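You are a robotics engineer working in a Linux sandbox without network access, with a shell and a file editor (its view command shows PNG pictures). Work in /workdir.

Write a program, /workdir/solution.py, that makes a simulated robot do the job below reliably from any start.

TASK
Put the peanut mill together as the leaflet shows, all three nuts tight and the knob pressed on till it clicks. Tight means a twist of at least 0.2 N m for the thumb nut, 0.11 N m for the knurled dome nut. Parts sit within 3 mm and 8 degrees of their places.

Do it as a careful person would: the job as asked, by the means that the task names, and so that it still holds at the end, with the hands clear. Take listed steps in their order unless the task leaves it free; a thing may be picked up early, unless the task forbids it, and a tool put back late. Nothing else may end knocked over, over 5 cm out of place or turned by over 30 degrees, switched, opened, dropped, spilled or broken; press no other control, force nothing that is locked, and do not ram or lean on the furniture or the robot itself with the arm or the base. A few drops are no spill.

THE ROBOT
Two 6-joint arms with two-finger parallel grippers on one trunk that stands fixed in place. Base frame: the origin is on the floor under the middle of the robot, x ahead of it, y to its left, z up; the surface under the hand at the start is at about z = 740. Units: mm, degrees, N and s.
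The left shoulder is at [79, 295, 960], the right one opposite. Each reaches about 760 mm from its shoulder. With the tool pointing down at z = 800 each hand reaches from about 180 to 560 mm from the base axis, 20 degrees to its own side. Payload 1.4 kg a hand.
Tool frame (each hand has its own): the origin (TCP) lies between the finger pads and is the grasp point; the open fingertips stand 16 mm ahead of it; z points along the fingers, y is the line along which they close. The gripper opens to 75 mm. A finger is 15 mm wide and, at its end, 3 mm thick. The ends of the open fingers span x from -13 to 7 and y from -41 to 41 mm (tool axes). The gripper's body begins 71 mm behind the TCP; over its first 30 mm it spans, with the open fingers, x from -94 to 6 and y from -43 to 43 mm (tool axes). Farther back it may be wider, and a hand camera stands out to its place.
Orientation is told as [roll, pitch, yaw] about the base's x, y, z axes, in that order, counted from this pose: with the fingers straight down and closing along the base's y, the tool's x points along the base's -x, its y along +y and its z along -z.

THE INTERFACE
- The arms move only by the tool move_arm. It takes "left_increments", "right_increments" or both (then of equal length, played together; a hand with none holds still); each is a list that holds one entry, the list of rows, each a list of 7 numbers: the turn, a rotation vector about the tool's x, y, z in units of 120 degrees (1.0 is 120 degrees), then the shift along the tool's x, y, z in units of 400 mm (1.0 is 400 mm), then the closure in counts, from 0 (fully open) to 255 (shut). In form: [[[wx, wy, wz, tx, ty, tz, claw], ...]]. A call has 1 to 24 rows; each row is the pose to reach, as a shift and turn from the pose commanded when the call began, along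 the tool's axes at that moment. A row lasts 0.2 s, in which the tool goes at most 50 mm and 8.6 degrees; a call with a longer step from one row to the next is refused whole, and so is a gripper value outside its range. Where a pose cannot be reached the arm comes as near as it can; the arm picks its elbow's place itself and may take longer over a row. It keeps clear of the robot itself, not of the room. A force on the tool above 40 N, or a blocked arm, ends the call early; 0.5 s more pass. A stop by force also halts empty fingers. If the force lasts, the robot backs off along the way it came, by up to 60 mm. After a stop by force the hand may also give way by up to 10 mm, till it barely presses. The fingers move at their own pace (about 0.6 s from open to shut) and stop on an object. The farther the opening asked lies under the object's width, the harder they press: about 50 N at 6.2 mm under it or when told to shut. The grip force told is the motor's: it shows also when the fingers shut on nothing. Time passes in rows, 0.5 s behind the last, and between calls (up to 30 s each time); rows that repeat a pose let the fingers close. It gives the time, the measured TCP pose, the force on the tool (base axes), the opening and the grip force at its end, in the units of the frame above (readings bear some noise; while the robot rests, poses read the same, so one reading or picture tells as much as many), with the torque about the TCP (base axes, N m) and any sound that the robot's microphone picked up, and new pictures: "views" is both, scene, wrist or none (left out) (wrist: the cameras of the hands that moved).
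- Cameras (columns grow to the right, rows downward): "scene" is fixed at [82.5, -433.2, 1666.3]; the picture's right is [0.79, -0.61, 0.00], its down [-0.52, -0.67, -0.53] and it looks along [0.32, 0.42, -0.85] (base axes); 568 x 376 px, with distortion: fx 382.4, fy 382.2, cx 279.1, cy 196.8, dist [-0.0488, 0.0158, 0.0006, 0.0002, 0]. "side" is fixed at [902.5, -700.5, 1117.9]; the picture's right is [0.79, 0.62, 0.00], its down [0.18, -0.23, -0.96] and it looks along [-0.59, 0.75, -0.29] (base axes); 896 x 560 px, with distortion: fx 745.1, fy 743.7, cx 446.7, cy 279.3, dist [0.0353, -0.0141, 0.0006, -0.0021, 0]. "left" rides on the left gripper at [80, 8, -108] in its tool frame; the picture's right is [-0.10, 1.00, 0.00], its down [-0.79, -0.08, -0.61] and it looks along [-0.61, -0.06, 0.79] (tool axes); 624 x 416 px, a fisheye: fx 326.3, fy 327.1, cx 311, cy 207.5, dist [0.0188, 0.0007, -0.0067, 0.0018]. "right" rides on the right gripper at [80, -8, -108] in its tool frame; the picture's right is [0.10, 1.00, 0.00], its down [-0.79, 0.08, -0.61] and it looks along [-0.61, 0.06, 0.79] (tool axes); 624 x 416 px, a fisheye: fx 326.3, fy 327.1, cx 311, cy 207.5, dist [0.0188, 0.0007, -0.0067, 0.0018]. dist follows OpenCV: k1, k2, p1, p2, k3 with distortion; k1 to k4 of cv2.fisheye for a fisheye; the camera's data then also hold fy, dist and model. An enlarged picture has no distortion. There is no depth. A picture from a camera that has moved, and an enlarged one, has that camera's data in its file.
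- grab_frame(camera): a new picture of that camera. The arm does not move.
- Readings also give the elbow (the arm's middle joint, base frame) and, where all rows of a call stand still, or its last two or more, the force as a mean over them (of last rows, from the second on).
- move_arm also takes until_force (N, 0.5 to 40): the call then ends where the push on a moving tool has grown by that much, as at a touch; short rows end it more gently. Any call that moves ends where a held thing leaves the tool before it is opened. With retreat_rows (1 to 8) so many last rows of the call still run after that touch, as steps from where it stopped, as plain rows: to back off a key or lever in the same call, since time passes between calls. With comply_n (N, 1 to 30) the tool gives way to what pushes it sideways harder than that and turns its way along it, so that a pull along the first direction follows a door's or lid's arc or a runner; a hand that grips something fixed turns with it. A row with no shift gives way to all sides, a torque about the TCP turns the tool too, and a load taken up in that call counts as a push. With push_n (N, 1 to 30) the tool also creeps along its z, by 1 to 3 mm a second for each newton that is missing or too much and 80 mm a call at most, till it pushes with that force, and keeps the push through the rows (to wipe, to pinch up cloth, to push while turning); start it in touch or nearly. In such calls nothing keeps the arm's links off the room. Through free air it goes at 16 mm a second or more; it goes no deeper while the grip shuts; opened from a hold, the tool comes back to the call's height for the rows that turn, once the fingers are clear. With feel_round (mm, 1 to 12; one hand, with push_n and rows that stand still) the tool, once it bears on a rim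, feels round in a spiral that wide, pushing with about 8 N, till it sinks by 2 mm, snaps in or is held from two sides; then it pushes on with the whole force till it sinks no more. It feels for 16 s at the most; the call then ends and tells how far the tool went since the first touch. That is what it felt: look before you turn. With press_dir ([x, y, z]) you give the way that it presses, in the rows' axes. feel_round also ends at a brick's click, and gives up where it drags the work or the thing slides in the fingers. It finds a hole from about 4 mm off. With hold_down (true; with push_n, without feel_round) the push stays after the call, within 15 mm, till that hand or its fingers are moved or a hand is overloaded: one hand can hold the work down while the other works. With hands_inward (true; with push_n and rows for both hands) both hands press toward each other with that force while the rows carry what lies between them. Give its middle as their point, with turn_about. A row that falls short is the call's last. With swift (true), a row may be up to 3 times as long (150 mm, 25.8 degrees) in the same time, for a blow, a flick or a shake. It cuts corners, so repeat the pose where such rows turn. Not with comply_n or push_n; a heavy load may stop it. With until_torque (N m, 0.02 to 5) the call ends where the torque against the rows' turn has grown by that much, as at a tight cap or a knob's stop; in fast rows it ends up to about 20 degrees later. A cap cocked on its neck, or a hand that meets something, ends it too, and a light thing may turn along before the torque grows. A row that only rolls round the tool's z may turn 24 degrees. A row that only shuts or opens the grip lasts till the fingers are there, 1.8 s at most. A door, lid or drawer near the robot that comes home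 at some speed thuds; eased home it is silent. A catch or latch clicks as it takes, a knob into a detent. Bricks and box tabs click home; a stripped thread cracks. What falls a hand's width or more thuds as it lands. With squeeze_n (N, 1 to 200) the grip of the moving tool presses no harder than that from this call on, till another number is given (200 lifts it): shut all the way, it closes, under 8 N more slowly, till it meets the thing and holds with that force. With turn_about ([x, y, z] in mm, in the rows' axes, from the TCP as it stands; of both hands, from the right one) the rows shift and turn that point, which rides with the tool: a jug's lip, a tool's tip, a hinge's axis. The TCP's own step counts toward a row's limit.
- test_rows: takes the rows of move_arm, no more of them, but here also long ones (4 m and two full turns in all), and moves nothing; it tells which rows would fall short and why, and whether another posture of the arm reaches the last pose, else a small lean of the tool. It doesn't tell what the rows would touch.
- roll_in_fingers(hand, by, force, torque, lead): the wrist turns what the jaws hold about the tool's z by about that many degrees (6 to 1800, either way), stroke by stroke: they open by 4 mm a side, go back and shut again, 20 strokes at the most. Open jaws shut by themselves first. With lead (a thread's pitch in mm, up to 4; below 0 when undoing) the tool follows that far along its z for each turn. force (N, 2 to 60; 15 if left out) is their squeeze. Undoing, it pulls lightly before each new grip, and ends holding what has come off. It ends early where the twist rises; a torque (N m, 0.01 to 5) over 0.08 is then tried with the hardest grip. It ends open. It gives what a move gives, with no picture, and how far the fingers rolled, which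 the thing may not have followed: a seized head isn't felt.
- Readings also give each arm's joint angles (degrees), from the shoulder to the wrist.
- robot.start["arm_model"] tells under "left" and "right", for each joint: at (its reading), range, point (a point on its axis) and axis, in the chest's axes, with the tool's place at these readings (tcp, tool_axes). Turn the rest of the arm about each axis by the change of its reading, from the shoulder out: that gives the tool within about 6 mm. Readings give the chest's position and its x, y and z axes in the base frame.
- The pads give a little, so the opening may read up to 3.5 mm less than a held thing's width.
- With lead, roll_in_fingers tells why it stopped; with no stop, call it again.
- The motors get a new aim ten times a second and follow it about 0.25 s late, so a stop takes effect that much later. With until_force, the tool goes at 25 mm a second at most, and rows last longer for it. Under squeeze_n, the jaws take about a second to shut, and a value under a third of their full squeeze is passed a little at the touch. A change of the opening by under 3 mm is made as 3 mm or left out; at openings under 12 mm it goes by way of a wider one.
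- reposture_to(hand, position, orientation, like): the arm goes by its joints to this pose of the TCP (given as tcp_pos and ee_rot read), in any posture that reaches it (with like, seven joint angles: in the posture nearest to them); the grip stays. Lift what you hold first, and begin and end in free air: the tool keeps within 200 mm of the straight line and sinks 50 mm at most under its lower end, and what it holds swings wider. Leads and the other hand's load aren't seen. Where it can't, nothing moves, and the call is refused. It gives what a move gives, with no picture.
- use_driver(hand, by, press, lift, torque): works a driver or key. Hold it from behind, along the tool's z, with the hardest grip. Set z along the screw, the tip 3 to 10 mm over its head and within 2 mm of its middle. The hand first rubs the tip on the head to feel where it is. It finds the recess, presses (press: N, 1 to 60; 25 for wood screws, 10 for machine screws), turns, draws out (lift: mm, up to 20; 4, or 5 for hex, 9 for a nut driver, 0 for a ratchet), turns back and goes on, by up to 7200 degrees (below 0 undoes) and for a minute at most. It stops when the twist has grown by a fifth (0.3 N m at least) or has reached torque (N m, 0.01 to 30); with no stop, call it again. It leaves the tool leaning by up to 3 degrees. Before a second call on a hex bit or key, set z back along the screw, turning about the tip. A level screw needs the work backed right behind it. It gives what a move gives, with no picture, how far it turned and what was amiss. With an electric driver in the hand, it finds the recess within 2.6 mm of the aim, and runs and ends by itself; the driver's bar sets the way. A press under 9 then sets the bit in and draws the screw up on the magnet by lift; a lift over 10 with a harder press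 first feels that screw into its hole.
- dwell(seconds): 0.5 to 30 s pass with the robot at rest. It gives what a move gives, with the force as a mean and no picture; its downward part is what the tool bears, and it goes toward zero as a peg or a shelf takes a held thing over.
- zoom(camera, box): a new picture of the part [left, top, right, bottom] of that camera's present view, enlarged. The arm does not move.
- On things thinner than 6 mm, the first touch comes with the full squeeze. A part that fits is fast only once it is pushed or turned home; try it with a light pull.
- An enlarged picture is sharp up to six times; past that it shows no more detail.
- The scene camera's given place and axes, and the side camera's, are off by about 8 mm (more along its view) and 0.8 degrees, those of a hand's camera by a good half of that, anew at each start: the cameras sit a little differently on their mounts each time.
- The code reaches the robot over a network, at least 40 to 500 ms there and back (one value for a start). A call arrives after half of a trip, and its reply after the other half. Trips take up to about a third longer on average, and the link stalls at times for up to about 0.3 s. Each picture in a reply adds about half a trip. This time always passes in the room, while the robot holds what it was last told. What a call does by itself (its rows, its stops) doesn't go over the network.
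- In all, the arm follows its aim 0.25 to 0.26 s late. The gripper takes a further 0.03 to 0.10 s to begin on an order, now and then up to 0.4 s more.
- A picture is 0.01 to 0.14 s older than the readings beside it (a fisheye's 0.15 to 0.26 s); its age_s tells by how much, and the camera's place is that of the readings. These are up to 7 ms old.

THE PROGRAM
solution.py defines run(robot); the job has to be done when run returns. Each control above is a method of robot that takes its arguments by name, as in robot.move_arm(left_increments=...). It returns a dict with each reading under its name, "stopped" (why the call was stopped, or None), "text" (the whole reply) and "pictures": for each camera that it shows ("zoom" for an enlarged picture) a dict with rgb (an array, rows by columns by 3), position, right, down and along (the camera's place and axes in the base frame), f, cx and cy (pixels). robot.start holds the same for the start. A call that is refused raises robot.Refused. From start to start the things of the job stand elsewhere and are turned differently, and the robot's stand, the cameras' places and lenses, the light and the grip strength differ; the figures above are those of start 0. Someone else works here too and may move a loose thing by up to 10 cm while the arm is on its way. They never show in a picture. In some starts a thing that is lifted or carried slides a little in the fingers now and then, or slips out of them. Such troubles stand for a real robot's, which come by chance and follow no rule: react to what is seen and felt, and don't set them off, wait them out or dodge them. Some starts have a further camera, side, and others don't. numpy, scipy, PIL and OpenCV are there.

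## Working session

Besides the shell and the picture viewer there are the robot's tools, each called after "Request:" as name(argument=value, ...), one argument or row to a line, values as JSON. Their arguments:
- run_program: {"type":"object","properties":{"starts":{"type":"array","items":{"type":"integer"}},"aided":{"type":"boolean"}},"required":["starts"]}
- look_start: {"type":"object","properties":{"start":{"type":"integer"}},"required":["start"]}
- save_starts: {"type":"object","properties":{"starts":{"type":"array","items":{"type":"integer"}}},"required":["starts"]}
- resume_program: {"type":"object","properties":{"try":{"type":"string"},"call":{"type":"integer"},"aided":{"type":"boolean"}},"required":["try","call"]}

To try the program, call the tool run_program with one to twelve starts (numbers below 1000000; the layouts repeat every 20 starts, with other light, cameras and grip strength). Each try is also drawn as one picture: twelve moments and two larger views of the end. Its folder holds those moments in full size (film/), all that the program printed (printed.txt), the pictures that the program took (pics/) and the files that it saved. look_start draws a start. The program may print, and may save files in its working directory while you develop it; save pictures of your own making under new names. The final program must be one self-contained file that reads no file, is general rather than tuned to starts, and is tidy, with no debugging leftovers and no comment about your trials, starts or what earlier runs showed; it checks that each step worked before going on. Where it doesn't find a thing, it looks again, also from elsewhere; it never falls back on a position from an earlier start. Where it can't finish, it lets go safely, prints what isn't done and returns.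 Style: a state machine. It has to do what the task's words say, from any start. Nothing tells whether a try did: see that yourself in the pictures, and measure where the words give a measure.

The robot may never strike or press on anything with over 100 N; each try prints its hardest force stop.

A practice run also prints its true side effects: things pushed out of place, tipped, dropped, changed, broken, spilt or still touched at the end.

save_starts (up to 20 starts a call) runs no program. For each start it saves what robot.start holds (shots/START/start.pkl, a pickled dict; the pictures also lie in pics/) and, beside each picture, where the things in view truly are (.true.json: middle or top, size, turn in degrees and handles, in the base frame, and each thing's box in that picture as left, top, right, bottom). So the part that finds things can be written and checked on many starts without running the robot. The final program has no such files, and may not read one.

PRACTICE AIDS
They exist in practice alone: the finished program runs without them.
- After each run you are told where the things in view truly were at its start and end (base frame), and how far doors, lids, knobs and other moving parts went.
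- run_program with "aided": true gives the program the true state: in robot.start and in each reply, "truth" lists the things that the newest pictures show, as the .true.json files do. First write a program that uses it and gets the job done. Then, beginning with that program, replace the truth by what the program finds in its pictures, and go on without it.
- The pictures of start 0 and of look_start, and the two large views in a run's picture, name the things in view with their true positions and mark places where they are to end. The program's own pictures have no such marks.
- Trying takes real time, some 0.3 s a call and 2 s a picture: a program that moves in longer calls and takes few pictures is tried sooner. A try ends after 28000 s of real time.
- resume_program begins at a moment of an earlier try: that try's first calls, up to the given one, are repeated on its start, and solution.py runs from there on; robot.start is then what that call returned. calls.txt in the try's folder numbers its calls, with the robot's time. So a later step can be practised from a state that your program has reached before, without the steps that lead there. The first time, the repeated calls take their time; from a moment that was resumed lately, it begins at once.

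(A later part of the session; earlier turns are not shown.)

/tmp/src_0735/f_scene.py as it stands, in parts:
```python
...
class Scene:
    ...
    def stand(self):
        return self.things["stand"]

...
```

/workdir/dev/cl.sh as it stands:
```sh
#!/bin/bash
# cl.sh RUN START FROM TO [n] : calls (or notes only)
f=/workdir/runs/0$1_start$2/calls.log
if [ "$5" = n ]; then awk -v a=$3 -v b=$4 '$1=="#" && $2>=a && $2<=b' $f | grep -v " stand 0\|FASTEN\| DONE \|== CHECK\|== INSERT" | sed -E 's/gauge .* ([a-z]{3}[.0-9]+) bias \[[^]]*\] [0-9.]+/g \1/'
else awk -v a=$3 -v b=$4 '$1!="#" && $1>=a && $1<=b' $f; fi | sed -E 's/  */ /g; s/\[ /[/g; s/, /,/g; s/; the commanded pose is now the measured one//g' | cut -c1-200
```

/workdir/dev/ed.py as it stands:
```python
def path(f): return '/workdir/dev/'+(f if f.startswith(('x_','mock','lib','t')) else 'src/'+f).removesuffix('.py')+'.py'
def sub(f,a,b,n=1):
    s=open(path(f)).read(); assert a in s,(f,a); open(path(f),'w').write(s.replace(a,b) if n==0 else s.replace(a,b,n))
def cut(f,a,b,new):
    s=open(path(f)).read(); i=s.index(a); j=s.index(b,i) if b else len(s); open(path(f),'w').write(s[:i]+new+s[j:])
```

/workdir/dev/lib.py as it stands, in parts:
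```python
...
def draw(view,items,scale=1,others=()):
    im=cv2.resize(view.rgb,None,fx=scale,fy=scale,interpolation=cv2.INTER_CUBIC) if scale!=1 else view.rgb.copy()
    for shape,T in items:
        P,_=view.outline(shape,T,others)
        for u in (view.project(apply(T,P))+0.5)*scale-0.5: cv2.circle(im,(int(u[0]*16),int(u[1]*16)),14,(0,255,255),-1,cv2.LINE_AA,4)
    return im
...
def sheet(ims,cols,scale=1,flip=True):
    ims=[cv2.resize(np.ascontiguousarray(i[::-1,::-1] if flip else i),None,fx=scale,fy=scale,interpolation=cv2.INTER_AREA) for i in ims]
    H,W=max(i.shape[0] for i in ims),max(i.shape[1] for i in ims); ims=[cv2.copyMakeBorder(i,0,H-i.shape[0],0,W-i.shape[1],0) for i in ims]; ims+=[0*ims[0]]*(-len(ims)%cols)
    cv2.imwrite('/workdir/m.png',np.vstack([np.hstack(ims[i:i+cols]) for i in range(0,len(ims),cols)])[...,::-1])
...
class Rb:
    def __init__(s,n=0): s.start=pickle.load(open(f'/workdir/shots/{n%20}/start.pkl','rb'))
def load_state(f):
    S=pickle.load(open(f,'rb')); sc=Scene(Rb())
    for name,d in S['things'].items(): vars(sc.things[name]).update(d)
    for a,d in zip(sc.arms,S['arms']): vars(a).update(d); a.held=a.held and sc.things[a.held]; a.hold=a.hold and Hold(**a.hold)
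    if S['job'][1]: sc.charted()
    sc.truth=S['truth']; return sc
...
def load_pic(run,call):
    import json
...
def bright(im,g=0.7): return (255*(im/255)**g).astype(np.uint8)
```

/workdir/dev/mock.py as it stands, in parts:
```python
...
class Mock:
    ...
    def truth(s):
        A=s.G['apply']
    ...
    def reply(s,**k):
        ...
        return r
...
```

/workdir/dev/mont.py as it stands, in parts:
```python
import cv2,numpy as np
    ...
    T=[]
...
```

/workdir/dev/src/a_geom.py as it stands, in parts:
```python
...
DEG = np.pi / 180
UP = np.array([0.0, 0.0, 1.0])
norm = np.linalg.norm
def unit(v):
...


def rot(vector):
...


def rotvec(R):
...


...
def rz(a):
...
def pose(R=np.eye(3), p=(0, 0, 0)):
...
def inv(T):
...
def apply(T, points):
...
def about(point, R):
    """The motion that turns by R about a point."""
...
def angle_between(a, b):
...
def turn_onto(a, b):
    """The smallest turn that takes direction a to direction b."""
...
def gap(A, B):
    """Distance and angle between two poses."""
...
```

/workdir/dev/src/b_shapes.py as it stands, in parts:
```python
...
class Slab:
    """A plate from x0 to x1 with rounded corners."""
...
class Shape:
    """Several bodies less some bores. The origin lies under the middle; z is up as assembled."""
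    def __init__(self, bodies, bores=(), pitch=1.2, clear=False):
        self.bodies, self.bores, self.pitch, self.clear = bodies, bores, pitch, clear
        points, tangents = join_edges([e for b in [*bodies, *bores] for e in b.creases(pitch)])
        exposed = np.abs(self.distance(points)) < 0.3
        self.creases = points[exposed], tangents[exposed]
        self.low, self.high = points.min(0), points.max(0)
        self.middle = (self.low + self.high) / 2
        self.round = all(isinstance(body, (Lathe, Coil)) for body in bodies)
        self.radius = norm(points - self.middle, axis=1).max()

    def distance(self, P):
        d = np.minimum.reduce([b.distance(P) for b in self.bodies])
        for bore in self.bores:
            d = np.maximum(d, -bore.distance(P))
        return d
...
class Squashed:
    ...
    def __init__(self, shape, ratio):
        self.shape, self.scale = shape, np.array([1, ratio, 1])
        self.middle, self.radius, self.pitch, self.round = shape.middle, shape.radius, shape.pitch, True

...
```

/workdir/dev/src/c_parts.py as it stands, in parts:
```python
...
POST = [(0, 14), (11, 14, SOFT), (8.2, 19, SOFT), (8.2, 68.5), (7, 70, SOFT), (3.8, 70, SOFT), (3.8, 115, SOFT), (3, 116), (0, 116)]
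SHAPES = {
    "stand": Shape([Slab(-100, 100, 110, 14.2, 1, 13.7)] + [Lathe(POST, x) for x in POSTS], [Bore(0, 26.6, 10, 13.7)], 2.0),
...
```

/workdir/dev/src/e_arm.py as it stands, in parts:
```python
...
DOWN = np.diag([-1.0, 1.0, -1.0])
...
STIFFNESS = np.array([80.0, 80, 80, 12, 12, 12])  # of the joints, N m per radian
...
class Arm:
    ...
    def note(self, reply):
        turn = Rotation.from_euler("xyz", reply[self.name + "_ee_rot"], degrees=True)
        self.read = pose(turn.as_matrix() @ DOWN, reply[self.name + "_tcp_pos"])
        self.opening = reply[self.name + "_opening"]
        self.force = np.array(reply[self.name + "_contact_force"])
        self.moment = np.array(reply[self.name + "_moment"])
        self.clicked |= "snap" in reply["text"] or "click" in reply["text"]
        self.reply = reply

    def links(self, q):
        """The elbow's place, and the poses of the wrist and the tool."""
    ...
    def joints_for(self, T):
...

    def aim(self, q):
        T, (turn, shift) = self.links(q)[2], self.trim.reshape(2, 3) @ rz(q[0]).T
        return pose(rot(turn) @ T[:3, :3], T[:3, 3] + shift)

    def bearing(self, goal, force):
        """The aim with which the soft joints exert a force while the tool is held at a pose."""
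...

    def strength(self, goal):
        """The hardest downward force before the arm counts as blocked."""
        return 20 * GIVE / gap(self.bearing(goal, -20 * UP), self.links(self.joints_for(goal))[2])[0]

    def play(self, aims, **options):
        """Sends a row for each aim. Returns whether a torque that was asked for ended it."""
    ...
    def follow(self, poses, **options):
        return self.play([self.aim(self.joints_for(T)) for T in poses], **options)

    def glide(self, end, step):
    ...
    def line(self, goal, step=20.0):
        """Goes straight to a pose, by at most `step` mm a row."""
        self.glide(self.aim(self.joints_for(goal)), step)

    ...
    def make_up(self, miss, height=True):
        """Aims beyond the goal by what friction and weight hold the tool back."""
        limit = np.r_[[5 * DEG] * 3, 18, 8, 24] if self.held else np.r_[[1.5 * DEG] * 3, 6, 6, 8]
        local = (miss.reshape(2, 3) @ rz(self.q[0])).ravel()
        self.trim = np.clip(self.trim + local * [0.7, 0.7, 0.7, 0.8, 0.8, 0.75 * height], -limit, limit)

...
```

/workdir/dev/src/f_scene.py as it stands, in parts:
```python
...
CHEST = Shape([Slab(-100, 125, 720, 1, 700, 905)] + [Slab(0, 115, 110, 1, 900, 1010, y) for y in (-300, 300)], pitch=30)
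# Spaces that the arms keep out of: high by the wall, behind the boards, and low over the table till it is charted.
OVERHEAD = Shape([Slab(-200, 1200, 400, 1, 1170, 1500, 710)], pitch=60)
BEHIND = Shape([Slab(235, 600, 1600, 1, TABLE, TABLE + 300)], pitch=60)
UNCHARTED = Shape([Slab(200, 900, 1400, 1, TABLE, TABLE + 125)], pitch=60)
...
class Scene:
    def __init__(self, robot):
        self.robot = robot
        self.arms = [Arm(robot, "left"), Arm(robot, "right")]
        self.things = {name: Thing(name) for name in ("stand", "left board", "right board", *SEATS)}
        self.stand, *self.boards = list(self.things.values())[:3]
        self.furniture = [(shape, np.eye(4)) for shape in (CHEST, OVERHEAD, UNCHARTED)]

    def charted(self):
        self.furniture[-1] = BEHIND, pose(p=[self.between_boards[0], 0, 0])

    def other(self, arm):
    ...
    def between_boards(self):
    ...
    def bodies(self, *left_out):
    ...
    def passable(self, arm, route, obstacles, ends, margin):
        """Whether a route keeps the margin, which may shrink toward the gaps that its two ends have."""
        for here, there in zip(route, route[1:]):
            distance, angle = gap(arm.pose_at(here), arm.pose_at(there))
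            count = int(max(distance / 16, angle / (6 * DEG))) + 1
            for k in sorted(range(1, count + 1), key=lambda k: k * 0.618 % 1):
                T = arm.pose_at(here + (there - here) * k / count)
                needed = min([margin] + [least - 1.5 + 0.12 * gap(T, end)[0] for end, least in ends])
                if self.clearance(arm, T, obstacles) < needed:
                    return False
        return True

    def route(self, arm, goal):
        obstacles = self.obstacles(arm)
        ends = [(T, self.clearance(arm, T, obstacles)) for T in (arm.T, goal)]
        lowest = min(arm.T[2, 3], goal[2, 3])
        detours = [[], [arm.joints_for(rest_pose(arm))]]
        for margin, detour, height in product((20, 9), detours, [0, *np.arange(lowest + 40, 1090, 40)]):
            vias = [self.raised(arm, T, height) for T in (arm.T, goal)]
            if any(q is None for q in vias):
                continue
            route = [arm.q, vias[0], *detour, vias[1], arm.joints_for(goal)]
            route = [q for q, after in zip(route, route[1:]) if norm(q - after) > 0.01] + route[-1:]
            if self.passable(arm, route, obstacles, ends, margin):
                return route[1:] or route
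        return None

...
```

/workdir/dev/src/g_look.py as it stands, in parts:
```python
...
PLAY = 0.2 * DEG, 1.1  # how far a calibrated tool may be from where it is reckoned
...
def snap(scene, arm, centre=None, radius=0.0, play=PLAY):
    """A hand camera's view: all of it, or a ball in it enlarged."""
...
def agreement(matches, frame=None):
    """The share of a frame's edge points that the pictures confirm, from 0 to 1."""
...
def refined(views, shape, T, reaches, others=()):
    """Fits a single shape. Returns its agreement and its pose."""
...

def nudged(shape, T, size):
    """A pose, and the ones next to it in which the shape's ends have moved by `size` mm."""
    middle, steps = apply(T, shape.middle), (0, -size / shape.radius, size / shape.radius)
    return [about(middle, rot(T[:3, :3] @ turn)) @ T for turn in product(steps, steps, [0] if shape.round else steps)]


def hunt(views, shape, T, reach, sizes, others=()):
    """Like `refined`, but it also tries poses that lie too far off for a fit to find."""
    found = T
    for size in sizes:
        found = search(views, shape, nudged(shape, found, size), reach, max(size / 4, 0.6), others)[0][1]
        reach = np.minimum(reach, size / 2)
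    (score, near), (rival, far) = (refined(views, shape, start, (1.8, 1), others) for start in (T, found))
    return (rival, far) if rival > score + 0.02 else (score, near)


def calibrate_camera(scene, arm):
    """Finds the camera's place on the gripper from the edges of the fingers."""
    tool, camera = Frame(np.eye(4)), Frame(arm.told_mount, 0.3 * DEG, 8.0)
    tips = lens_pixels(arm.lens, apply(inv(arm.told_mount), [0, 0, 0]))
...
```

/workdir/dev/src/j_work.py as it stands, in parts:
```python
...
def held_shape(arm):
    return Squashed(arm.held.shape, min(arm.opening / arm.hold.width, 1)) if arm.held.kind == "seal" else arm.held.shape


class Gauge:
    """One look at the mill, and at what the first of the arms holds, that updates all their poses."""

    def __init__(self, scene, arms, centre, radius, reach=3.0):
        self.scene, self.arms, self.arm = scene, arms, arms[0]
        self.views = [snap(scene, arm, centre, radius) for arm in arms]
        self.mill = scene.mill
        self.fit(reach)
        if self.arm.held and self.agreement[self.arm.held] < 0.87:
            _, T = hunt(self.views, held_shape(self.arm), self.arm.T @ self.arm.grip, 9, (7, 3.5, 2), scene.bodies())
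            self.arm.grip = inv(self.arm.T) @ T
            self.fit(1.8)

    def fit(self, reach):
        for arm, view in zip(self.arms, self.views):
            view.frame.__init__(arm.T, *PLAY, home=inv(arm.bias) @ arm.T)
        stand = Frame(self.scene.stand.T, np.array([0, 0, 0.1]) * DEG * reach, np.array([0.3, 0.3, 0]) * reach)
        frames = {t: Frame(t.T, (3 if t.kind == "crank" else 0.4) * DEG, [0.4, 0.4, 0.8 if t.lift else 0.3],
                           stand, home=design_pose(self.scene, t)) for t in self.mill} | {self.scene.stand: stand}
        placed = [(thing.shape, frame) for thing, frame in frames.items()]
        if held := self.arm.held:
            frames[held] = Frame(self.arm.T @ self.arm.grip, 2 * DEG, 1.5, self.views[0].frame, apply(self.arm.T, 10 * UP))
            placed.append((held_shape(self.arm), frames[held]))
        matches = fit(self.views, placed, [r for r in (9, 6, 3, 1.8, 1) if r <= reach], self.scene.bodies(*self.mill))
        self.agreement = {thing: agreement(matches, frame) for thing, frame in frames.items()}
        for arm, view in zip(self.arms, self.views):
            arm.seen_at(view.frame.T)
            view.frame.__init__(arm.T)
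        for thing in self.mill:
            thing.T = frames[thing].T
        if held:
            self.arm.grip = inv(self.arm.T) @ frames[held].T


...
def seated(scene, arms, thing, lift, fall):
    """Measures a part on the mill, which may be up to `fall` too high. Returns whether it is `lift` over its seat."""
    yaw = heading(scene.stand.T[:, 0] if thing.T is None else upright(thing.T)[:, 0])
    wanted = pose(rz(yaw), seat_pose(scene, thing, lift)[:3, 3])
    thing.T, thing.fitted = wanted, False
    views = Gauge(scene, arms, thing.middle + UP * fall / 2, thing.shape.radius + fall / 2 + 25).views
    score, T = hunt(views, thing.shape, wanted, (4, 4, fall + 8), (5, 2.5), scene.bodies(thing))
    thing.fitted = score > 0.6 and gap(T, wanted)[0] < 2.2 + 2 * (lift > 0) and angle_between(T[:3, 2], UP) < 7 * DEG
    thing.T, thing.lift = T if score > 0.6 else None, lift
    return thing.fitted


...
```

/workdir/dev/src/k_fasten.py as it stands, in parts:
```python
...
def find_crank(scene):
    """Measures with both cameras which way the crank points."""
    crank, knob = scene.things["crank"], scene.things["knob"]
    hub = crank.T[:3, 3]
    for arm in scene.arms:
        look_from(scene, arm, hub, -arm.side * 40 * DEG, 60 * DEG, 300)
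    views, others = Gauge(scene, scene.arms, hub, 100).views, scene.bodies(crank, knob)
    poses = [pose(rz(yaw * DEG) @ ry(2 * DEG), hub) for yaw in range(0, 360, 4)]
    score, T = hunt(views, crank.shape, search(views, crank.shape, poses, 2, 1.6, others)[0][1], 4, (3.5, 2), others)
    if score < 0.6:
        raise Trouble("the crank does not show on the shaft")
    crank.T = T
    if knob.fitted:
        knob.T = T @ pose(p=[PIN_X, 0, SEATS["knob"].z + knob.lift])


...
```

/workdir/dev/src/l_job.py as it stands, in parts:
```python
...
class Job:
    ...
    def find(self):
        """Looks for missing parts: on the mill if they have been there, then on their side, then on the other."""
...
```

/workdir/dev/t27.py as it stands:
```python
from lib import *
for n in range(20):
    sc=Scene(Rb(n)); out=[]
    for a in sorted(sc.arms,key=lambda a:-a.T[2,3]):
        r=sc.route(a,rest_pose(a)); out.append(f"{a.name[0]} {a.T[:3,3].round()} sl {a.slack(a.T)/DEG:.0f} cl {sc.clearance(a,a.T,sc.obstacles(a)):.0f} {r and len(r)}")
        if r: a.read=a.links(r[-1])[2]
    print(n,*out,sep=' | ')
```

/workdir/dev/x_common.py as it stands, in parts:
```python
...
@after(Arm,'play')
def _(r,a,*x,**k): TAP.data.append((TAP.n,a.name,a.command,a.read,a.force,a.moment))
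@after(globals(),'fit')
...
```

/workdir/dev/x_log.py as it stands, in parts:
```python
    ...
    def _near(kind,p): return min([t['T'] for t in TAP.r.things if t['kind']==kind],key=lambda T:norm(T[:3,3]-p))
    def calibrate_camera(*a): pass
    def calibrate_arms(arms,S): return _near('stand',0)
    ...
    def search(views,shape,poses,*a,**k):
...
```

```bash
cd /workdir/runs; for s in 62 77 66 60; do n=$(grep -m1 "grip deck" 023_start$s/notes.log | awk '{print $2}'); echo "S$s $(grep -m1 'plan deck' 023_start$s/notes.log | cut -c1-110)"; ../dev/cl.sh 23 $s $((n-1)) $((n+12)) | grep " l " | cut -c1-150 | head -6; done; cat 023_start77/printed.txt | head -12
```

```text
S62 # 250 plan deck left score 8.1 open 18 tilt 45 q [ 1. 77. 36. 24. 19. 21.] rest 0.0 
261 443.0 l pick>settle>line 2 [721.0,266.4,779.8] [1.7,-46.7,-29.1] F [2.7,-0.7,0.5] M [0.03,0.03,0.05] 18.1 0.0 
262 448.9 l pick>grip_on>jaws 2 squeeze_n=200.0 [720.9,266.4,780.3] [1.9,-46.6,-29.1] F [-2.9,0.4,0.0] M [-0.01,-0.08,0.0] 29.5 0.0 
263 451.1 l pick>pick>line 8 [708.4,266.9,784.6] [-0.5,-43.3,-27.3] F [1.7,0.1,-3.5] M [-0.01,-0.13,-0.02] 29.5 0.0 
268 461.3 l _w>recover>relax 7 [707.7,266.6,782.7] [-0.9,-43.2,-26.9] F [-4.6,0.3,-1.3] M [-0.09,-0.16,0.01] 29.8 0.1 
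272 470.7 l hover>travel>sweep 20 [496.9,9.2,888.7] [0.8,-42.4,-45.6] F [6.7,-3.7,-1.5] M [0.12,0.06,0.13] 30.0 0.0 
S77 # 281 plan deck left score 10.4 open 18 tilt 35 q [ 0. 63. 59. 23. 11. 10.] rest 0.0 
289 464.6 l pick>settle>line 2 [655.5,277.8,778.2] [-4.0,-36.0,-12.0] F [-0.3,0.2,0.5] M [0.0,0.02,-0.04] 18.0 0.1 
290 470.5 l pick>grip_on>jaws 2 squeeze_n=200.0 [656.2,277.4,778.0] [-3.9,-36.3,-12.2] F [-0.8,0.3,0.4] M [0.02,-0.04,-0.05] 30.6 0.1 
291 472.7 l pick>pick>line 8 [640.5,277.4,781.9] [-5.0,-32.0,-11.5] F [1.8,0.1,-4.2] M [-0.06,-0.02,-0.02] 30.7 0.1 
296 484.3 l _w>recover>relax 7 [638.6,277.9,780.7] [-4.8,-31.7,-11.6] F [1.7,-0.1,0.7] M [0.09,-0.07,0.02] 30.8 0.1 
300 494.1 l hover>travel>sweep 24 [443.9,0.4,920.9] [-3.2,-30.8,-18.1] F [3.4,-2.3,-1.9] M [-0.03,0.05,-0.05] 30.9 0.0 
301 495.5 l hover>travel>sweep 4 [443.2,0.9,893.8] [-3.5,-31.4,-18.0] F [0.5,-0.2,-2.8] M [0.01,0.01,-0.04] 30.9 0.0 
S66 # 289 plan deck left score 10.3 open 18 tilt 35 q [-0. 51. 83. 10. 10. 14.] rest 0.0 
300 589.0 l pick>settle>line 2 [605.4,279.3,780.6] [0.7,-37.2,-18.2] F [-3.3,0.6,0.3] M [0.03,-0.02,0.04] 18.0 0.0 
301 595.0 l pick>grip_on>jaws 2 squeeze_n=200.0 [605.8,279.3,781.4] [0.4,-37.4,-18.0] F [0.6,0.9,0.6] M [0.1,0.11,-0.02] 29.4 0.0 
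302 597.5 l pick>pick>line 8 [588.2,279.6,785.7] [-1.2,-33.1,-17.0] F [0.5,-0.1,-4.6] M [-0.02,-0.02,0.01] 29.4 0.1 
306 608.7 l hover>travel>sweep 24 [413.4,-33.8,945.1] [-1.7,-34.1,-9.1] F [-1.8,2.9,-4.0] M [-0.07,0.02,0.0] 29.8 0.1 
307 610.6 l hover>travel>sweep 5 [409.8,-36.7,912.6] [-2.2,-34.8,-8.2] F [0.1,0.3,-2.0] M [-0.01,0.08,-0.01] 29.8 0.0 
311 616.8 l align>settle>line 5 [410.2,-36.6,897.2] [-2.1,-35.4,-9.5] F [0.4,0.1,-2.7] M [0.02,0.02,0.02] 30.0 0.0 
S60 # 334 plan deck left score 10.5 open 18 tilt 35 q [  6.  41. 102.   1.  13.  17.] rest 0.0 
342 538.8 l pick>settle>line 2 [556.1,330.5,783.0] [0.3,-38.4,-16.0] F [-1.3,-0.7,1.0] M [0.0,-0.03,-0.01] 18.4 0.1 
343 544.6 l pick>grip_on>jaws 2 squeeze_n=200.0 [556.6,329.7,783.2] [0.2,-38.5,-16.0] F [-2.5,-1.1,1.1] M [0.06,-0.03,0.03] 30.2 0.0 
344 546.8 l pick>pick>line 8 [540.2,328.6,792.6] [-1.4,-34.6,-15.1] F [0.2,0.4,-5.0] M [0.02,-0.06,-0.01] 30.2 0.0 
348 556.2 l hover>travel>sweep 24 [414.3,-18.4,909.6] [-3.2,-35.8,-17.9] F [1.2,-1.4,-3.5] M [0.03,0.06,-0.07] 30.5 0.1 
349 556.9 l hover>travel>sweep 1 [415.0,-18.9,909.6] [-3.3,-36.1,-17.8] F [1.9,-1.2,-2.1] M [0.02,0.04,-0.02] 30.5 0.0 
353 560.8 l align>settle>line 5 [417.8,-20.7,895.3] [-3.1,-37.1,-18.5] F [-0.8,0.3,-3.4] M [-0.03,0.04,-0.04] 30.6 0.1 
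295 INSERT: no free way for the left arm
463 PICK: the fingers did not close on the auger
646 INSERT: the seal does not go onto its seat
724 INSERT: the seal does not go onto its seat
796 INSERT: the seal does not go onto its seat
799 SET_DOWN: the left arm stopped: stopped in row 5 (left hand): the held thing left the tool; the commanded pose is now the measured one
calls 799 cpu 141
```

```bash
cd /workdir/dev; cat > t29.py <<'E'
from lib import *
import re,ast,collections
sc=Scene(Rb()); D=collections.defaultdict(list)
for f in glob.glob('/workdir/runs/02[23]_start*/calls.log')+glob.glob('/workdir/runs/01[3-9]_start*/calls.log'):
    L=open(f).read().split('\n'); name=None; prev=None
    for l in L:
        m=re.match(r'# \d+ close (?:left |right )?(\w+)',l)
        if m: name=m[1]
        if l[:1].isdigit():
            v=[ast.literal_eval(x) for x in re.findall(r'\[[-\d., ]+\]',l)[:2]]
            if len(v)<2: continue
            if 'pick>line' in l and prev and 'jaws' in prev[0]:
                a=sc.arms[l.split()[2]=='r']; T=pose(Rotation.from_euler('xyz',prev[1][1],degrees=True).as_matrix()@DOWN,prev[1][0]); a.errors*=0
                c=(a.bearing(T,UP)-T)[:3,3]; d=np.array(v[0])-prev[1][0]; r=unit(c*[1,1,0])
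                D[name].append(((32-d[2]),c[2],-d@r,c@r))
            prev=(l,v)
for k,v in D.items(): v=np.array(v); print(k,len(v),'drop',np.median(v[:,0]).round(1),'per N',np.median(v[:,1]).round(1),'back',np.median(v[:,2]).round(1),np.median(v[:,3]).round(1),'N',np.sort(v[:,0]/v[:,1]).round(1))
E
python3 t29.py
```

```text
cup 11 drop 6.3 per N 4.9 back 3.2 4.2 N [0.8 1.2 1.2 1.3 1.3 1.4 1.5 1.6 1.6 1.6 1.7]
deck 13 drop 26.4 per N 5.8 back 16.0 4.4 N [3.2 3.4 4.  4.1 4.2 4.3 4.3 4.5 4.5 4.7 4.7 4.8 5. ]
ring 12 drop 8.1 per N 3.6 back 5.2 3.9 N [1.6 1.9 2.2 2.2 2.2 2.2 2.2 2.4 2.4 2.4 2.4 2.5]
shaft 12 drop 9.9 per N 5.1 back 4.2 4.0 N [0.4 1.1 1.7 1.8 1.9 1.9 2.  2.  2.  2.2 2.3 2.3]
auger 13 drop 3.7 per N 2.9 back 2.3 3.0 N [0.3 0.3 0.4 0.4 1.2 1.2 1.3 1.4 1.5 1.5 1.6 1.7 2. ]
seal 9 drop 4.1 per N 2.9 back 2.1 3.7 N [0.5 0.9 1.1 1.1 1.4 1.4 1.7 1.8 8.2]
knob 2 drop 6.2 per N 5.0 back 1.6 4.5 N [1.2 1.3]
hopper 3 drop 17.2 per N 6.2 back 9.4 4.1 N [2.5 2.7 2.8]
nut 2 drop 4.6 per N 2.9 back 3.6 3.3 N [1.5 1.7]
spacer 1 drop 2.8 per N 2.6 back 1.2 3.5 N [1.1]
crank 1 drop 5.0 per N 1.9 back 4.5 2.3 N [2.6]
dome 1 drop 9.1 per N 5.5 back 4.8 4.4 N [1.7]
lid 1 drop 4.0 per N 4.2 back 2.6 4.4 N [1.]
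```

```bash
cd /workdir/dev; python3 - <<'E'
from ed import *
# weight feed-forward
cut('e_arm','    def aim(self, q):','    def strength','''    def aim(self, q, force=0.0):
        """The command with which the soft joints bear the load, and exert a force, while they stand at q."""
        if (force := force + UP * (WEIGHTS.get(self.held.kind, 0.0) if self.held else 0.0)).any():
            levers = np.array([self.links(q + nudge)[2][:3, 3] for nudge in 1e-3 * np.eye(6)]) - self.links(q)[2][:3, 3]
            q = q + levers @ force / STIFFNESS
        T, (turn, shift) = self.links(q)[2], self.trim.reshape(2, 3) @ rz(q[0]).T
        return pose(rot(turn) @ T[:3, :3], T[:3, 3] + shift)

    def bearing(self, goal, force=0.0):
        return self.aim(self.joints_for(goal), force)

''')
sub('e_arm','self.play([self.aim(self.joints_for(T)) for T in poses], **options)','self.play([self.bearing(T) for T in poses], **options)')
sub('e_arm','self.glide(self.aim(self.joints_for(goal)), step)','self.glide(self.bearing(goal), step)')
sub('e_arm','np.r_[[5 * DEG] * 3, 18, 8, 24] if','np.r_[[4 * DEG] * 3, 10, 8, 14] if')
sub('e_arm','''        self.opening = reply[self.name + "_opening"]
        self.force = np.array(reply[self.name + "_contact_force"])
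        self.moment = np.array(reply[self.name + "_moment"])
''','''        self.opening, self.squeeze = reply[self.name + "_opening"], reply[self.name + "_grasp_force"]
''')
sub('x_common','a.command,a.read,a.force,a.moment','a.command,a.read')
sub('c_parts','SHAPES = {','WEIGHTS = {"cup": 0.2, "deck": 3.3, "ring": 1.0, "shaft": 0.8, "hopper": 1.6, "nut": 0.5, "lid": 0.3, "crank": 0.7, "dome": 0.5}\nSHAPES = {')
# shelf
sub('f_scene','''OVERHEAD = Shape([Slab(-200, 1200, 400, 1, 1170, 1500, 710)], pitch=60)''','''OVERHEAD = Shape([Slab(-800, 800, 400, 1, 1170, 1500, 835)], pitch=60)''')
sub('f_scene','''        self.furniture = [(shape, np.eye(4)) for shape in (CHEST, OVERHEAD, UNCHARTED)]
''','''        self.furniture = [(CHEST, np.eye(4)), (OVERHEAD, pose(p=[500, -125, 0])), (UNCHARTED, np.eye(4))]
''')
sub('f_scene','''        self.furniture[-1] = BEHIND, pose(p=[self.between_boards[0], 0, 0])''','''        self.furniture[1:] = [(shape, pose(p=self.between_boards * [1, 1, 0])) for shape in (OVERHEAD, BEHIND)]''')
sub('f_scene','least - 1.5 + 0.12 * gap(T, end)[0]','least - 1.5 + min(margin / 75, 0.12) * gap(T, end)[0]')
sub('f_scene','product((20, 9), detours','product((20, 9, 3), detours')
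E
grep -n "\.force\|\.moment" src/*.py mock.py; python3 t27.py | grep None; python3 t28.py | grep route
cat > t30.py <<'E'
"replay of the gauges of run(s): t30.py RUN KINDS [STARTS] [v]"
from lib import *
import re,ast
run=sys.argv[1]; kinds=sys.argv[2].split(','); starts=sys.argv[3].split(',') if len(sys.argv)>3 and sys.argv[3]!='all' else ['*']; verbose='v' in sys.argv[4:]
if os.path.exists('t30_mod.py'): exec(open('t30_mod.py').read())
class Fake:
    def zoom(s,camera,box): s.n+=1; return {'pictures':{'zoom':load_pic(s.run,s.n)}}
def one(d):
    R=os.path.basename(d); out=[]; sc=None; op={}
    for l in open(d+'/calls.log'):
        w=l.split()
        if w[0]!='#':
            m=re.search(r'M \[[^]]*\] ([\d.]+)',l)
            if m: op[w[2]]=float(m[1])
            if sc and 'sweep' in l: sc.arms[w[2]=='r'].bias=np.eye(4)
            continue
        n=int(w[1])
        if w[2]=='==':
            was=sc; sc=None
            if w[3]=='INSERT' and any(k in w[4:6] for k in kinds):
                sc=load_state(f'{d}/state_{n}.pkl'); sc.robot=Fake(); sc.robot.run=R; first=True; a=[a for a in sc.arms if a.held][0]; count=0
                if any(o[1]==a.held.kind for o in out): sc=None
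        elif sc and w[2]=='gauge' and 'rel' in l and count<5:
            sc.robot.n=n-2; count+=1
            for b in sc.arms: b.opening=op[b.name[0]]
            t0=time.process_time(); g=Gauge(sc,[a,sc.other(a)],np.zeros(3),50,reach=9 if first else 3); first=False; t0=time.process_time()-t0
            m=re.search(r'(\[[-\d, ]+\]) yaw (-?\d+) tilt (\d+) z',l); c=np.array(ast.literal_eval(m[1])); tilt=min(int(m[3]),180-int(m[3]))
            T=a.T@a.grip; P=apply(T,a.held.shape.rim); mine=apply(T,a.held.shape.middle)
            e=(mine-sc.stand.T[:3,3])-(c-np.r_[sc.truth['stand']['centre'][:2],740]); lean=angle_between(T[:3,2],UP)/DEG
            out.append((R[-2:],a.held.kind,n,e,lean,tilt,g.agreement[a.held],t0))
            if str(n) in sys.argv[4:]:
                for v in g.views: v.rgb=bright(v.rgb)
                sheet([draw(v,[(held_shape(a),T)]+[(t.shape,t.T) for t in sc.mill],1.3,[(t.shape,t.T) for t in sc.mill]) for v in g.views],2)
    return out
from multiprocessing import Pool
A=sum(Pool(2).map(one,sorted(d for s in starts for d in glob.glob(f'/workdir/runs/0{run}_start{s}'))),[])
for k in kinds:
    B=[o for o in A if o[1]==k]
    for o in B:
        if verbose or norm(o[3][:2])>1.8 or abs(o[3][2])>2 or abs(o[4]-o[5])>2: print(o[0],o[1],o[2],o[3].round(1),f'lean {o[4]:.1f}/{o[5]} ag {o[6]:.2f}')
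    if B: print('==',k,len(B),'rms',np.sqrt(np.mean([o[3]**2 for o in B],0)),'lean',np.sqrt(np.mean([(o[4]-o[5])**2 for o in B])).round(2),'ag',np.percentile([o[6] for o in B],[0,20,50]),'cpu',np.mean([o[7] for o in B]).round(2))
E
time python3 t30.py 23 cup,deck,ring,shaft,auger,seal
```

```text
61 cup [512.  73. 740.] route 3
62 deck [600. -27. 740.] route 2
77 deck [554. -25. 740.] route 1
== cup 33 rms [0.59 0.49 0.53] lean 0.63 ag [0.74 0.79 0.87] cpu 0.41
== deck 39 rms [0.6  0.57 1.28] lean 0.42 ag [0.86 0.91 0.92] cpu 0.37
== ring 41 rms [0.35 0.58 0.47] lean 0.31 ag [0.82 0.96 0.99] cpu 0.28
== shaft 34 rms [0.34 0.63 0.87] lean 0.56 ag [0.82 0.86 0.9 ] cpu 0.43
62 auger 476 [ 0.3 -0.1 -3.6] lean 1.1/1 ag 0.77
62 auger 482 [ 0.7 -0.3 -4.3] lean 1.2/1 ag 0.87
62 auger 488 [ 1.2 -1.2 -4.3] lean 1.1/2 ag 0.86
62 auger 494 [ 1.1 -0.8 -4.8] lean 5.3/5 ag 0.90
62 auger 518 [-0.4 -0.9 -1.2] lean 21.2/19 ag 0.89
65 auger 464 [-4.2  3.4  1.6] lean 6.8/1 ag 0.71
65 auger 469 [-4.7  3.1  2. ] lean 9.2/5 ag 0.89
65 auger 475 [-5.7  4.8  3.5] lean 3.0/4 ag 0.91
65 auger 481 [-5.9  4.6  3.6] lean 0.4/2 ag 0.91
65 auger 488 [-5.1  4.1  0.4] lean 21.1/18 ag 0.92
66 auger 531 [ 0.3 -2.  -0.8] lean 4.6/5 ag 0.91
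73 auger 441 [1.2 2.4 0.3] lean 5.7/1 ag 0.77
77 auger 526 [ 1.9 -0.8 -0.1] lean 1.5/2 ag 0.94
== auger 35 rms [2.08 1.78 1.83] lean 1.73 ag [0.66 0.86 0.91] cpu 0.38
66 seal 602 [ 0.6 -1.7  0.6] lean 0.2/1 ag 0.92
73 seal 503 [  56.3 -378.1  190.2] lean 1.1/0 ag 0.72
73 seal 510 [  68.7 -381.5   86.8] lean 25.6/0 ag 0.68
73 seal 516 [  55.5 -388.7   78.3] lean 11.1/0 ag 0.83
73 seal 522 [  55.1 -389.9   78.6] lean 9.3/0 ag 0.81
73 seal 532 [  48.4 -380.8   68.1] lean 4.0/0 ag 0.82
77 seal 577 [ 1.  -1.1 -3.2] lean 0.4/1 ag 0.89
== seal 35 rms [ 21.62 145.07  41.64] lean 5.04 ag [0.68 0.84 0.91] cpu 0.64
real	0m50.997s
user	1m30.076s
sys	0m0.567s
```

```bash
cd /workdir/dev; python3 - <<'E'
from ed import *
sub('b_shapes','''        self.radius = norm(points - self.middle, axis=1).max()

    def distance(self, P):
        d =''','''        self.radius = norm(points - self.middle, axis=1).max()
        # The turn about z that changes the outline about as much as a shift by 1 mm does.
        self.twist = 0.3 if isinstance(bodies[-1], Coil) else 0.0 if self.round else 1 / self.radius

    def distance(self, P):
        d =''')
sub('b_shapes','self.middle, self.radius, self.pitch, self.round = shape.middle, shape.radius, shape.pitch, True','self.middle, self.radius, self.pitch, self.twist = shape.middle, shape.radius, shape.pitch, 0.0')
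cut('g_look','def nudged','def calibrate_camera','''def nudged(shape, T, size):
    """A pose, and the ones next to it in which the shape's ends have moved by `size` mm."""
    steps = np.array([0, -size, size])
    turns = product(np.unique(steps * shape.twist), steps / shape.radius, steps / shape.radius)
    return [T @ about(shape.middle, rot([a, b, 0]) @ rz(spin)) for spin, a, b in turns]


def hunt(views, shape, T, reach, sizes, others=()):
    """Like `refined`, but it also tries poses that lie too far off for a fit to find."""
    found = T
    for size in sizes:
        found = search(views, shape, nudged(shape, found, size), reach, max(size / 4, 0.6) * min(shape.pitch, 1), others)[0][1]
        reach = np.minimum(reach, size / 2)
    near, far = (refined(views, shape, start, (1.8, 1), others) for start in (T, found))
    usual, rival = (search(views, shape, [result[1]], 0.5, 0.5, others)[0][0] for result in (near, far))
    return far if rival > 1.04 * usual else near


''')
cut('j_work','        self.mill = scene.mill\n        self.fit(reach)','        for arm, view in zip(self.arms, self.views):\n            view.frame.__init__(arm.T, *PLAY','''        self.mill, held = scene.mill, self.arm.held
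        self.fit(reach)
        if held:
            _, T = hunt(self.views, held_shape(self.arm), self.arm.T @ self.arm.grip, 8, (6, 3.3, 2), scene.bodies())
            self.arm.grip = inv(self.arm.T) @ T
            self.fit(1.8, held)

    def fit(self, reach, held=None):
''')
sub('j_work','        if held := self.arm.held:\n            frames[held] = Frame','        others = self.scene.bodies(*self.mill)\n        if self.arm.held and not held:\n            others.append((held_shape(self.arm), self.arm.T @ self.arm.grip))\n        if held:\n            frames[held] = Frame')
sub('j_work','if r <= reach], self.scene.bodies(*self.mill))','if r <= reach], others)')
sub('j_work','min(arm.opening / arm.hold.width, 1)','min((arm.opening + arm.squeeze / 20) / arm.hold.width, 1)')
sub('t30',"op[w[2]]=float(m[1])","op[w[2]]=float(m[1]),float(m[2])")
sub('t30',"([\\d.]+)',l)","([\\d.]+) ([\\d.]+)',l)")
sub('t30',"b.opening=op","b.opening,b.squeeze=op")
E
time python3 t30.py 23 cup,deck,ring,shaft,auger,seal | grep -v "^73 seal"
```

```text
65 cup 242 [-0.8 -0.5 -0.4] lean 2.8/0 ag 0.79
66 cup 269 [-1.2  2.3  1.5] lean 1.6/1 ag 0.68
69 cup 251 [-0.8 -0.8 -0.4] lean 3.0/0 ag 0.78
== cup 33 rms [0.67 0.62 0.62] lean 0.93 ag [0.68 0.79 0.86] cpu 0.5
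== deck 39 rms [0.56 0.56 1.25] lean 0.38 ag [0.88 0.91 0.92] cpu 1.55
== ring 41 rms [0.35 0.6  0.44] lean 0.33 ag [0.82 0.95 0.99] cpu 0.67
62 shaft 445 [-0.7  0.1 -2.3] lean 0.2/1 ag 0.93
== shaft 34 rms [0.34 0.62 0.9 ] lean 0.49 ag [0.81 0.86 0.9 ] cpu 0.77
60 auger 601 [-2.2  1.8  0.6] lean 0.3/1 ag 0.99
65 auger 481 [ 0.2 -0.5  0.2] lean 4.2/2 ag 0.98
66 auger 525 [ 0.4 -2.5 -0.4] lean 23.8/1 ag 0.67
77 auger 518 [-2.7  0.4  1.3] lean 0.9/1 ag 0.73
77 auger 523 [-1.8  0.2  1.2] lean 1.0/1 ag 0.93
77 auger 526 [-0.8  0.4  2.1] lean 2.3/2 ag 0.91
== auger 35 rms [0.96 0.85 0.73] lean 3.93 ag [0.67 0.88 0.98] cpu 0.95
77 seal 577 [-1.9  0.4 -0.1] lean 2.7/1 ag 0.82
== seal 35 rms [ 20.46 142.84  39.44] lean 16.42 ag [0.69 0.85 0.96] cpu 1.08
real	1m48.883s
user	3m21.090s
sys	0m1.430s
```

```bash
cd /workdir/dev; python3 t30.py 23 auger 66 v 525 && cp ../m.png /tmp/a.png;  python3 t30.py 23 auger 77 v 518 && cp ../m.png /tmp/b.png; python3 t30.py 23 auger 60 v; python3 -c "
import cv2,numpy as np
cv2.imwrite('/workdir/m.png',np.vstack([cv2.imread(f'/tmp/{x}.png')[100:650] for x in 'ab']))"
```

```text
66 auger 525 [ 0.4 -2.5 -0.4] lean 23.8/1 ag 0.67
66 auger 531 [-1.2 -0.4  1.1] lean 4.3/5 ag 0.93
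66 auger 535 [-1.5  0.6  0.8] lean 2.7/4 ag 0.92
== auger 3 rms [1.13 1.53 0.82] lean 13.2 ag [0.67 0.77 0.92] cpu 1.26
77 auger 518 [-2.7  0.4  1.3] lean 0.9/1 ag 0.73
77 auger 523 [-1.8  0.2  1.2] lean 1.0/1 ag 0.93
77 auger 526 [-0.8  0.4  2.1] lean 2.3/2 ag 0.91
== auger 3 rms [1.92 0.36 1.59] lean 0.17 ag [0.73 0.8  0.91] cpu 1.16
60 auger 588 [-0.9  0.2 -0.7] lean 2.4/1 ag 0.79
60 auger 593 [-0.6  0.3 -0.9] lean 1.1/0 ag 0.98
60 auger 597 [-1.2  1.2  0.2] lean 0.1/1 ag 0.99
60 auger 601 [-2.2  1.8  0.6] lean 0.3/1 ag 0.99
== auger 4 rms [1.39 1.1  0.63] lean 1.05 ag [0.79 0.9  0.98] cpu 1.39
```

View /workdir/m.png

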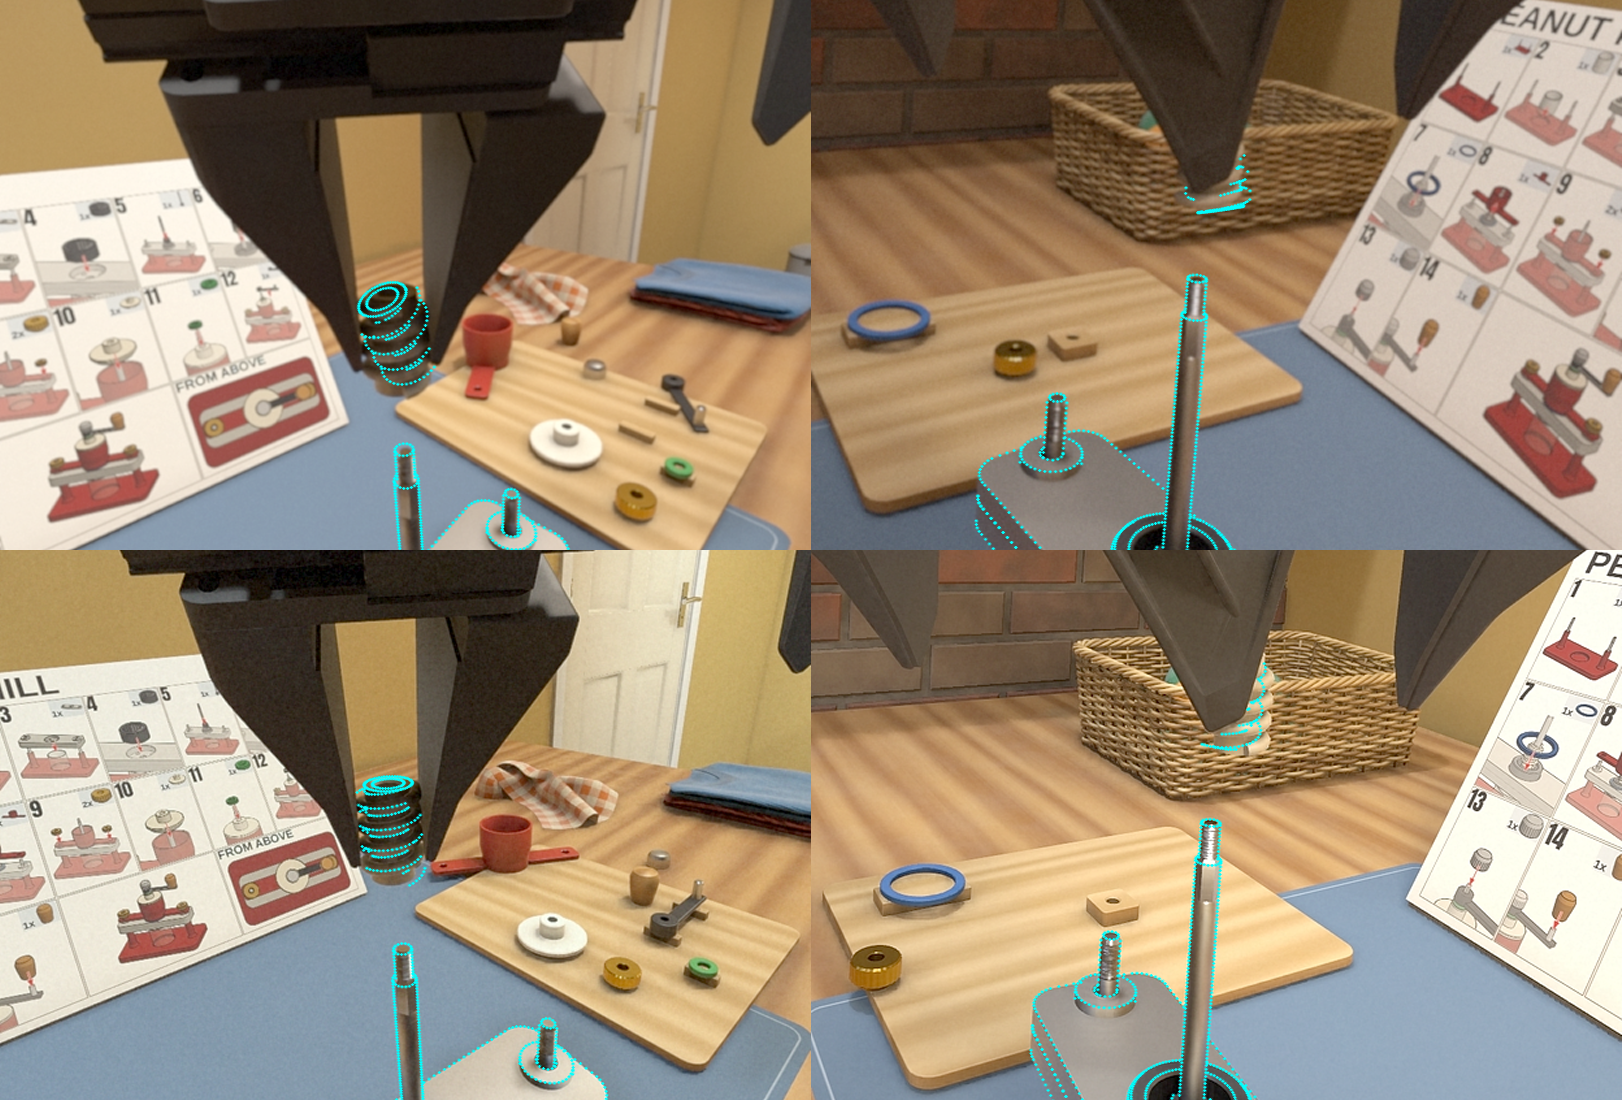

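```bash
cd /workdir/dev; python3 - <<'E'
from ed import *
cut('g_look','def nudged','def calibrate_camera','''def nudged(shape, T, size, hinge=None):
    """A pose, and the ones next to it in which the shape's ends have moved by `size` mm. It may lean only about a given hinge."""
    steps, axes = np.array([0, -size, size]), np.eye(3)[:2] if hinge is None else [hinge @ T[:3, :3]]
    leans = np.array(list(product(steps / shape.radius, repeat=len(axes)))) @ axes
    return [T @ about(shape.middle, rot(lean) @ rz(spin)) for spin, lean in product(np.unique(steps * shape.twist), leans)]


def hunt(views, shape, T, reach, size, others=(), hinge=None):
    """Like `refined`, but it also tries poses that lie too far off for a fit to find."""
    found = T
    for step in np.geomspace(size, 2, int(np.log(size / 2) / 0.65) + 2):
        grain = np.clip(step / 4, 0.6, 3) * min(shape.pitch, 1)
        found = search(views, shape, nudged(shape, found, step, hinge), reach, grain, others)[0][1]
        reach = np.minimum(reach, step / 2)
    near, far = (refined(views, shape, start, (1.8, 1), others) for start in (T, found))
    usual, rival = (search(views, shape, [result[1]], 0.5, 0.5, others)[0][0] for result in (near, far))
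    return far if rival > 1.04 * usual else near


''')
sub('j_work','(4, 4, fall + 8), (5, 2.5),','(4, 4, fall + 8), 5,')
sub('k_fasten','4, (3.5, 2), others','4, 3.5, others')
cut('j_work','class Gauge','        for arm, view in zip(self.arms, self.views):\n            view.frame.__init__(arm.T, *PLAY','''class Gauge:
    """One look at the mill that updates its parts' poses and the arms' own."""

    def __init__(self, scene, arms, centre, radius, reach=3.0):
        self.scene, self.arms, self.arm, self.mill = scene, arms, arms[0], scene.mill
        self.views = [snap(scene, arm, centre, radius) for arm in arms]
        self.fit(reach)

    def find_held(self):
        """Measures how the first arm holds its part, which may have slid or swung between the pads. Returns the agreement."""
        arm, shape = self.arm, held_shape(self.arm)
        T = arm.T @ arm.grip
        for reach, size in (8, min(shape.radius / 3, 6)), (20, shape.radius / 2.5):
            score, T = hunt(self.views, shape, T, reach, size, self.scene.bodies(), hinge=arm.T[:3, 1])
            if score > 0.8:
                break
        arm.grip = inv(arm.T) @ T
        self.fit(1.8, arm.held)
        return self.agreement[arm.held]

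    def fit(self, reach, held=None):
''')
sub('t30',"first=False; t0=time.process_time()-t0","G0=a.grip\n            if first: first=False; continue\n            g.find_held(); t0=time.process_time()-t0; D=np.r_[apply(a.grip,a.hold.point)-apply(G0,a.hold.point),rotvec(turn_onto(G0[:3,2],a.grip[:3,2]))/DEG]")
sub('t30',"g.agreement[a.held],t0))","g.agreement[a.held],t0,D))")
sub('t30',"abs(o[4]-o[5])>2: print(o[0],o[1],o[2],o[3].round(1),f'lean {o[4]:.1f}/{o[5]} ag {o[6]:.2f}')","abs(o[4]-o[5])>2 or abs(o[8]).max()>4: print(o[0],o[1],o[2],o[3].round(1),f'lean {o[4]:.1f}/{o[5]} ag {o[6]:.2f}',o[8].round().astype(int))")
E
time python3 t30.py 23 cup,deck,ring,shaft,auger,seal | grep -v "^73 seal"
```

```text
66 cup 275 [ 0.3 -0.4 -0.6] lean 0.2/0 ag 0.86 [ 3  0 -7  0  0  0]
== cup 24 rms [0.59 0.51 0.6 ] lean 0.57 ag [0.85 0.86 0.88] cpu 0.48
62 deck 287 [ 0.3  0.3 -1.1] lean 4.6/5 ag 0.92 [1 0 0 0 4 0]
62 deck 293 [ 0.8  0.1 -1. ] lean 4.4/5 ag 0.93 [1 0 0 0 4 0]
62 deck 301 [-0.5 -1.4 -0.7] lean 7.0/7 ag 0.85 [ 0 -2  1  0  5  0]
== deck 30 rms [0.6  0.61 1.27] lean 0.35 ag [0.85 0.91 0.92] cpu 1.23
== ring 32 rms [0.31 0.62 0.37] lean 0.24 ag [0.98 0.99 0.99] cpu 0.7
62 shaft 437 [-0.4 -0.5 -1. ] lean 0.2/1 ag 0.92 [0 0 4 0 0 0]
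62 shaft 445 [-0.7  0.  -2.2] lean 0.1/1 ag 0.93 [0 0 0 0 0 0]
69 shaft 533 [-0.4 -0.5 -0.8] lean 1.5/2 ag 0.93 [0 0 4 0 0 0]
73 shaft 413 [-0.1  0.3 -0.4] lean 0.3/0 ag 0.90 [0 0 4 0 0 0]
77 shaft 425 [-0.5 -0.8 -0.7] lean 1.3/1 ag 0.92 [-1  0  5  0  0  0]
== shaft 25 rms [0.35 0.58 0.85] lean 0.42 ag [0.84 0.89 0.91] cpu 0.9
65 auger 469 [-3.   1.9  1.9] lean 7.2/5 ag 0.91 [0 0 2 0 2 0]
65 auger 475 [-2.8  2.3  1.8] lean 5.5/4 ag 0.90 [ 0  0  0  0 -1  0]
65 auger 481 [ 0.  -1.5 -1.2] lean 4.3/2 ag 0.92 [-2 -1  4  1  1 -1]
65 auger 488 [ 1.  -2.1 -0.6] lean 16.0/18 ag 0.92 [0 0 1 0 0 0]
66 auger 531 [ 0.3 -1.8  1.1] lean 25.2/5 ag 0.91 [-3 -1  0 -2 21  1]
66 auger 535 [-1.   0.8  2.8] lean 23.2/4 ag 0.90 [ 1  1 -1  0  0  0]
77 auger 523 [-11.4   5.3   5.8] lean 17.9/1 ag 0.93 [ 5 -2 -6 -2 17  1]
77 auger 526 [-9.9  6.   6. ] lean 16.2/2 ag 0.95 [ 0  0  1 -2  0  2]
== auger 26 rms [3.14 1.86 1.89] lean 7.03 ag [0.9  0.92 0.97] cpu 0.7
== seal 28 rms [ 28.16 153.36  23.48] lean 5.06 ag [0.   0.96 0.97] cpu 1.01
real	1m26.853s
user	2m44.313s
sys	0m1.240s
```

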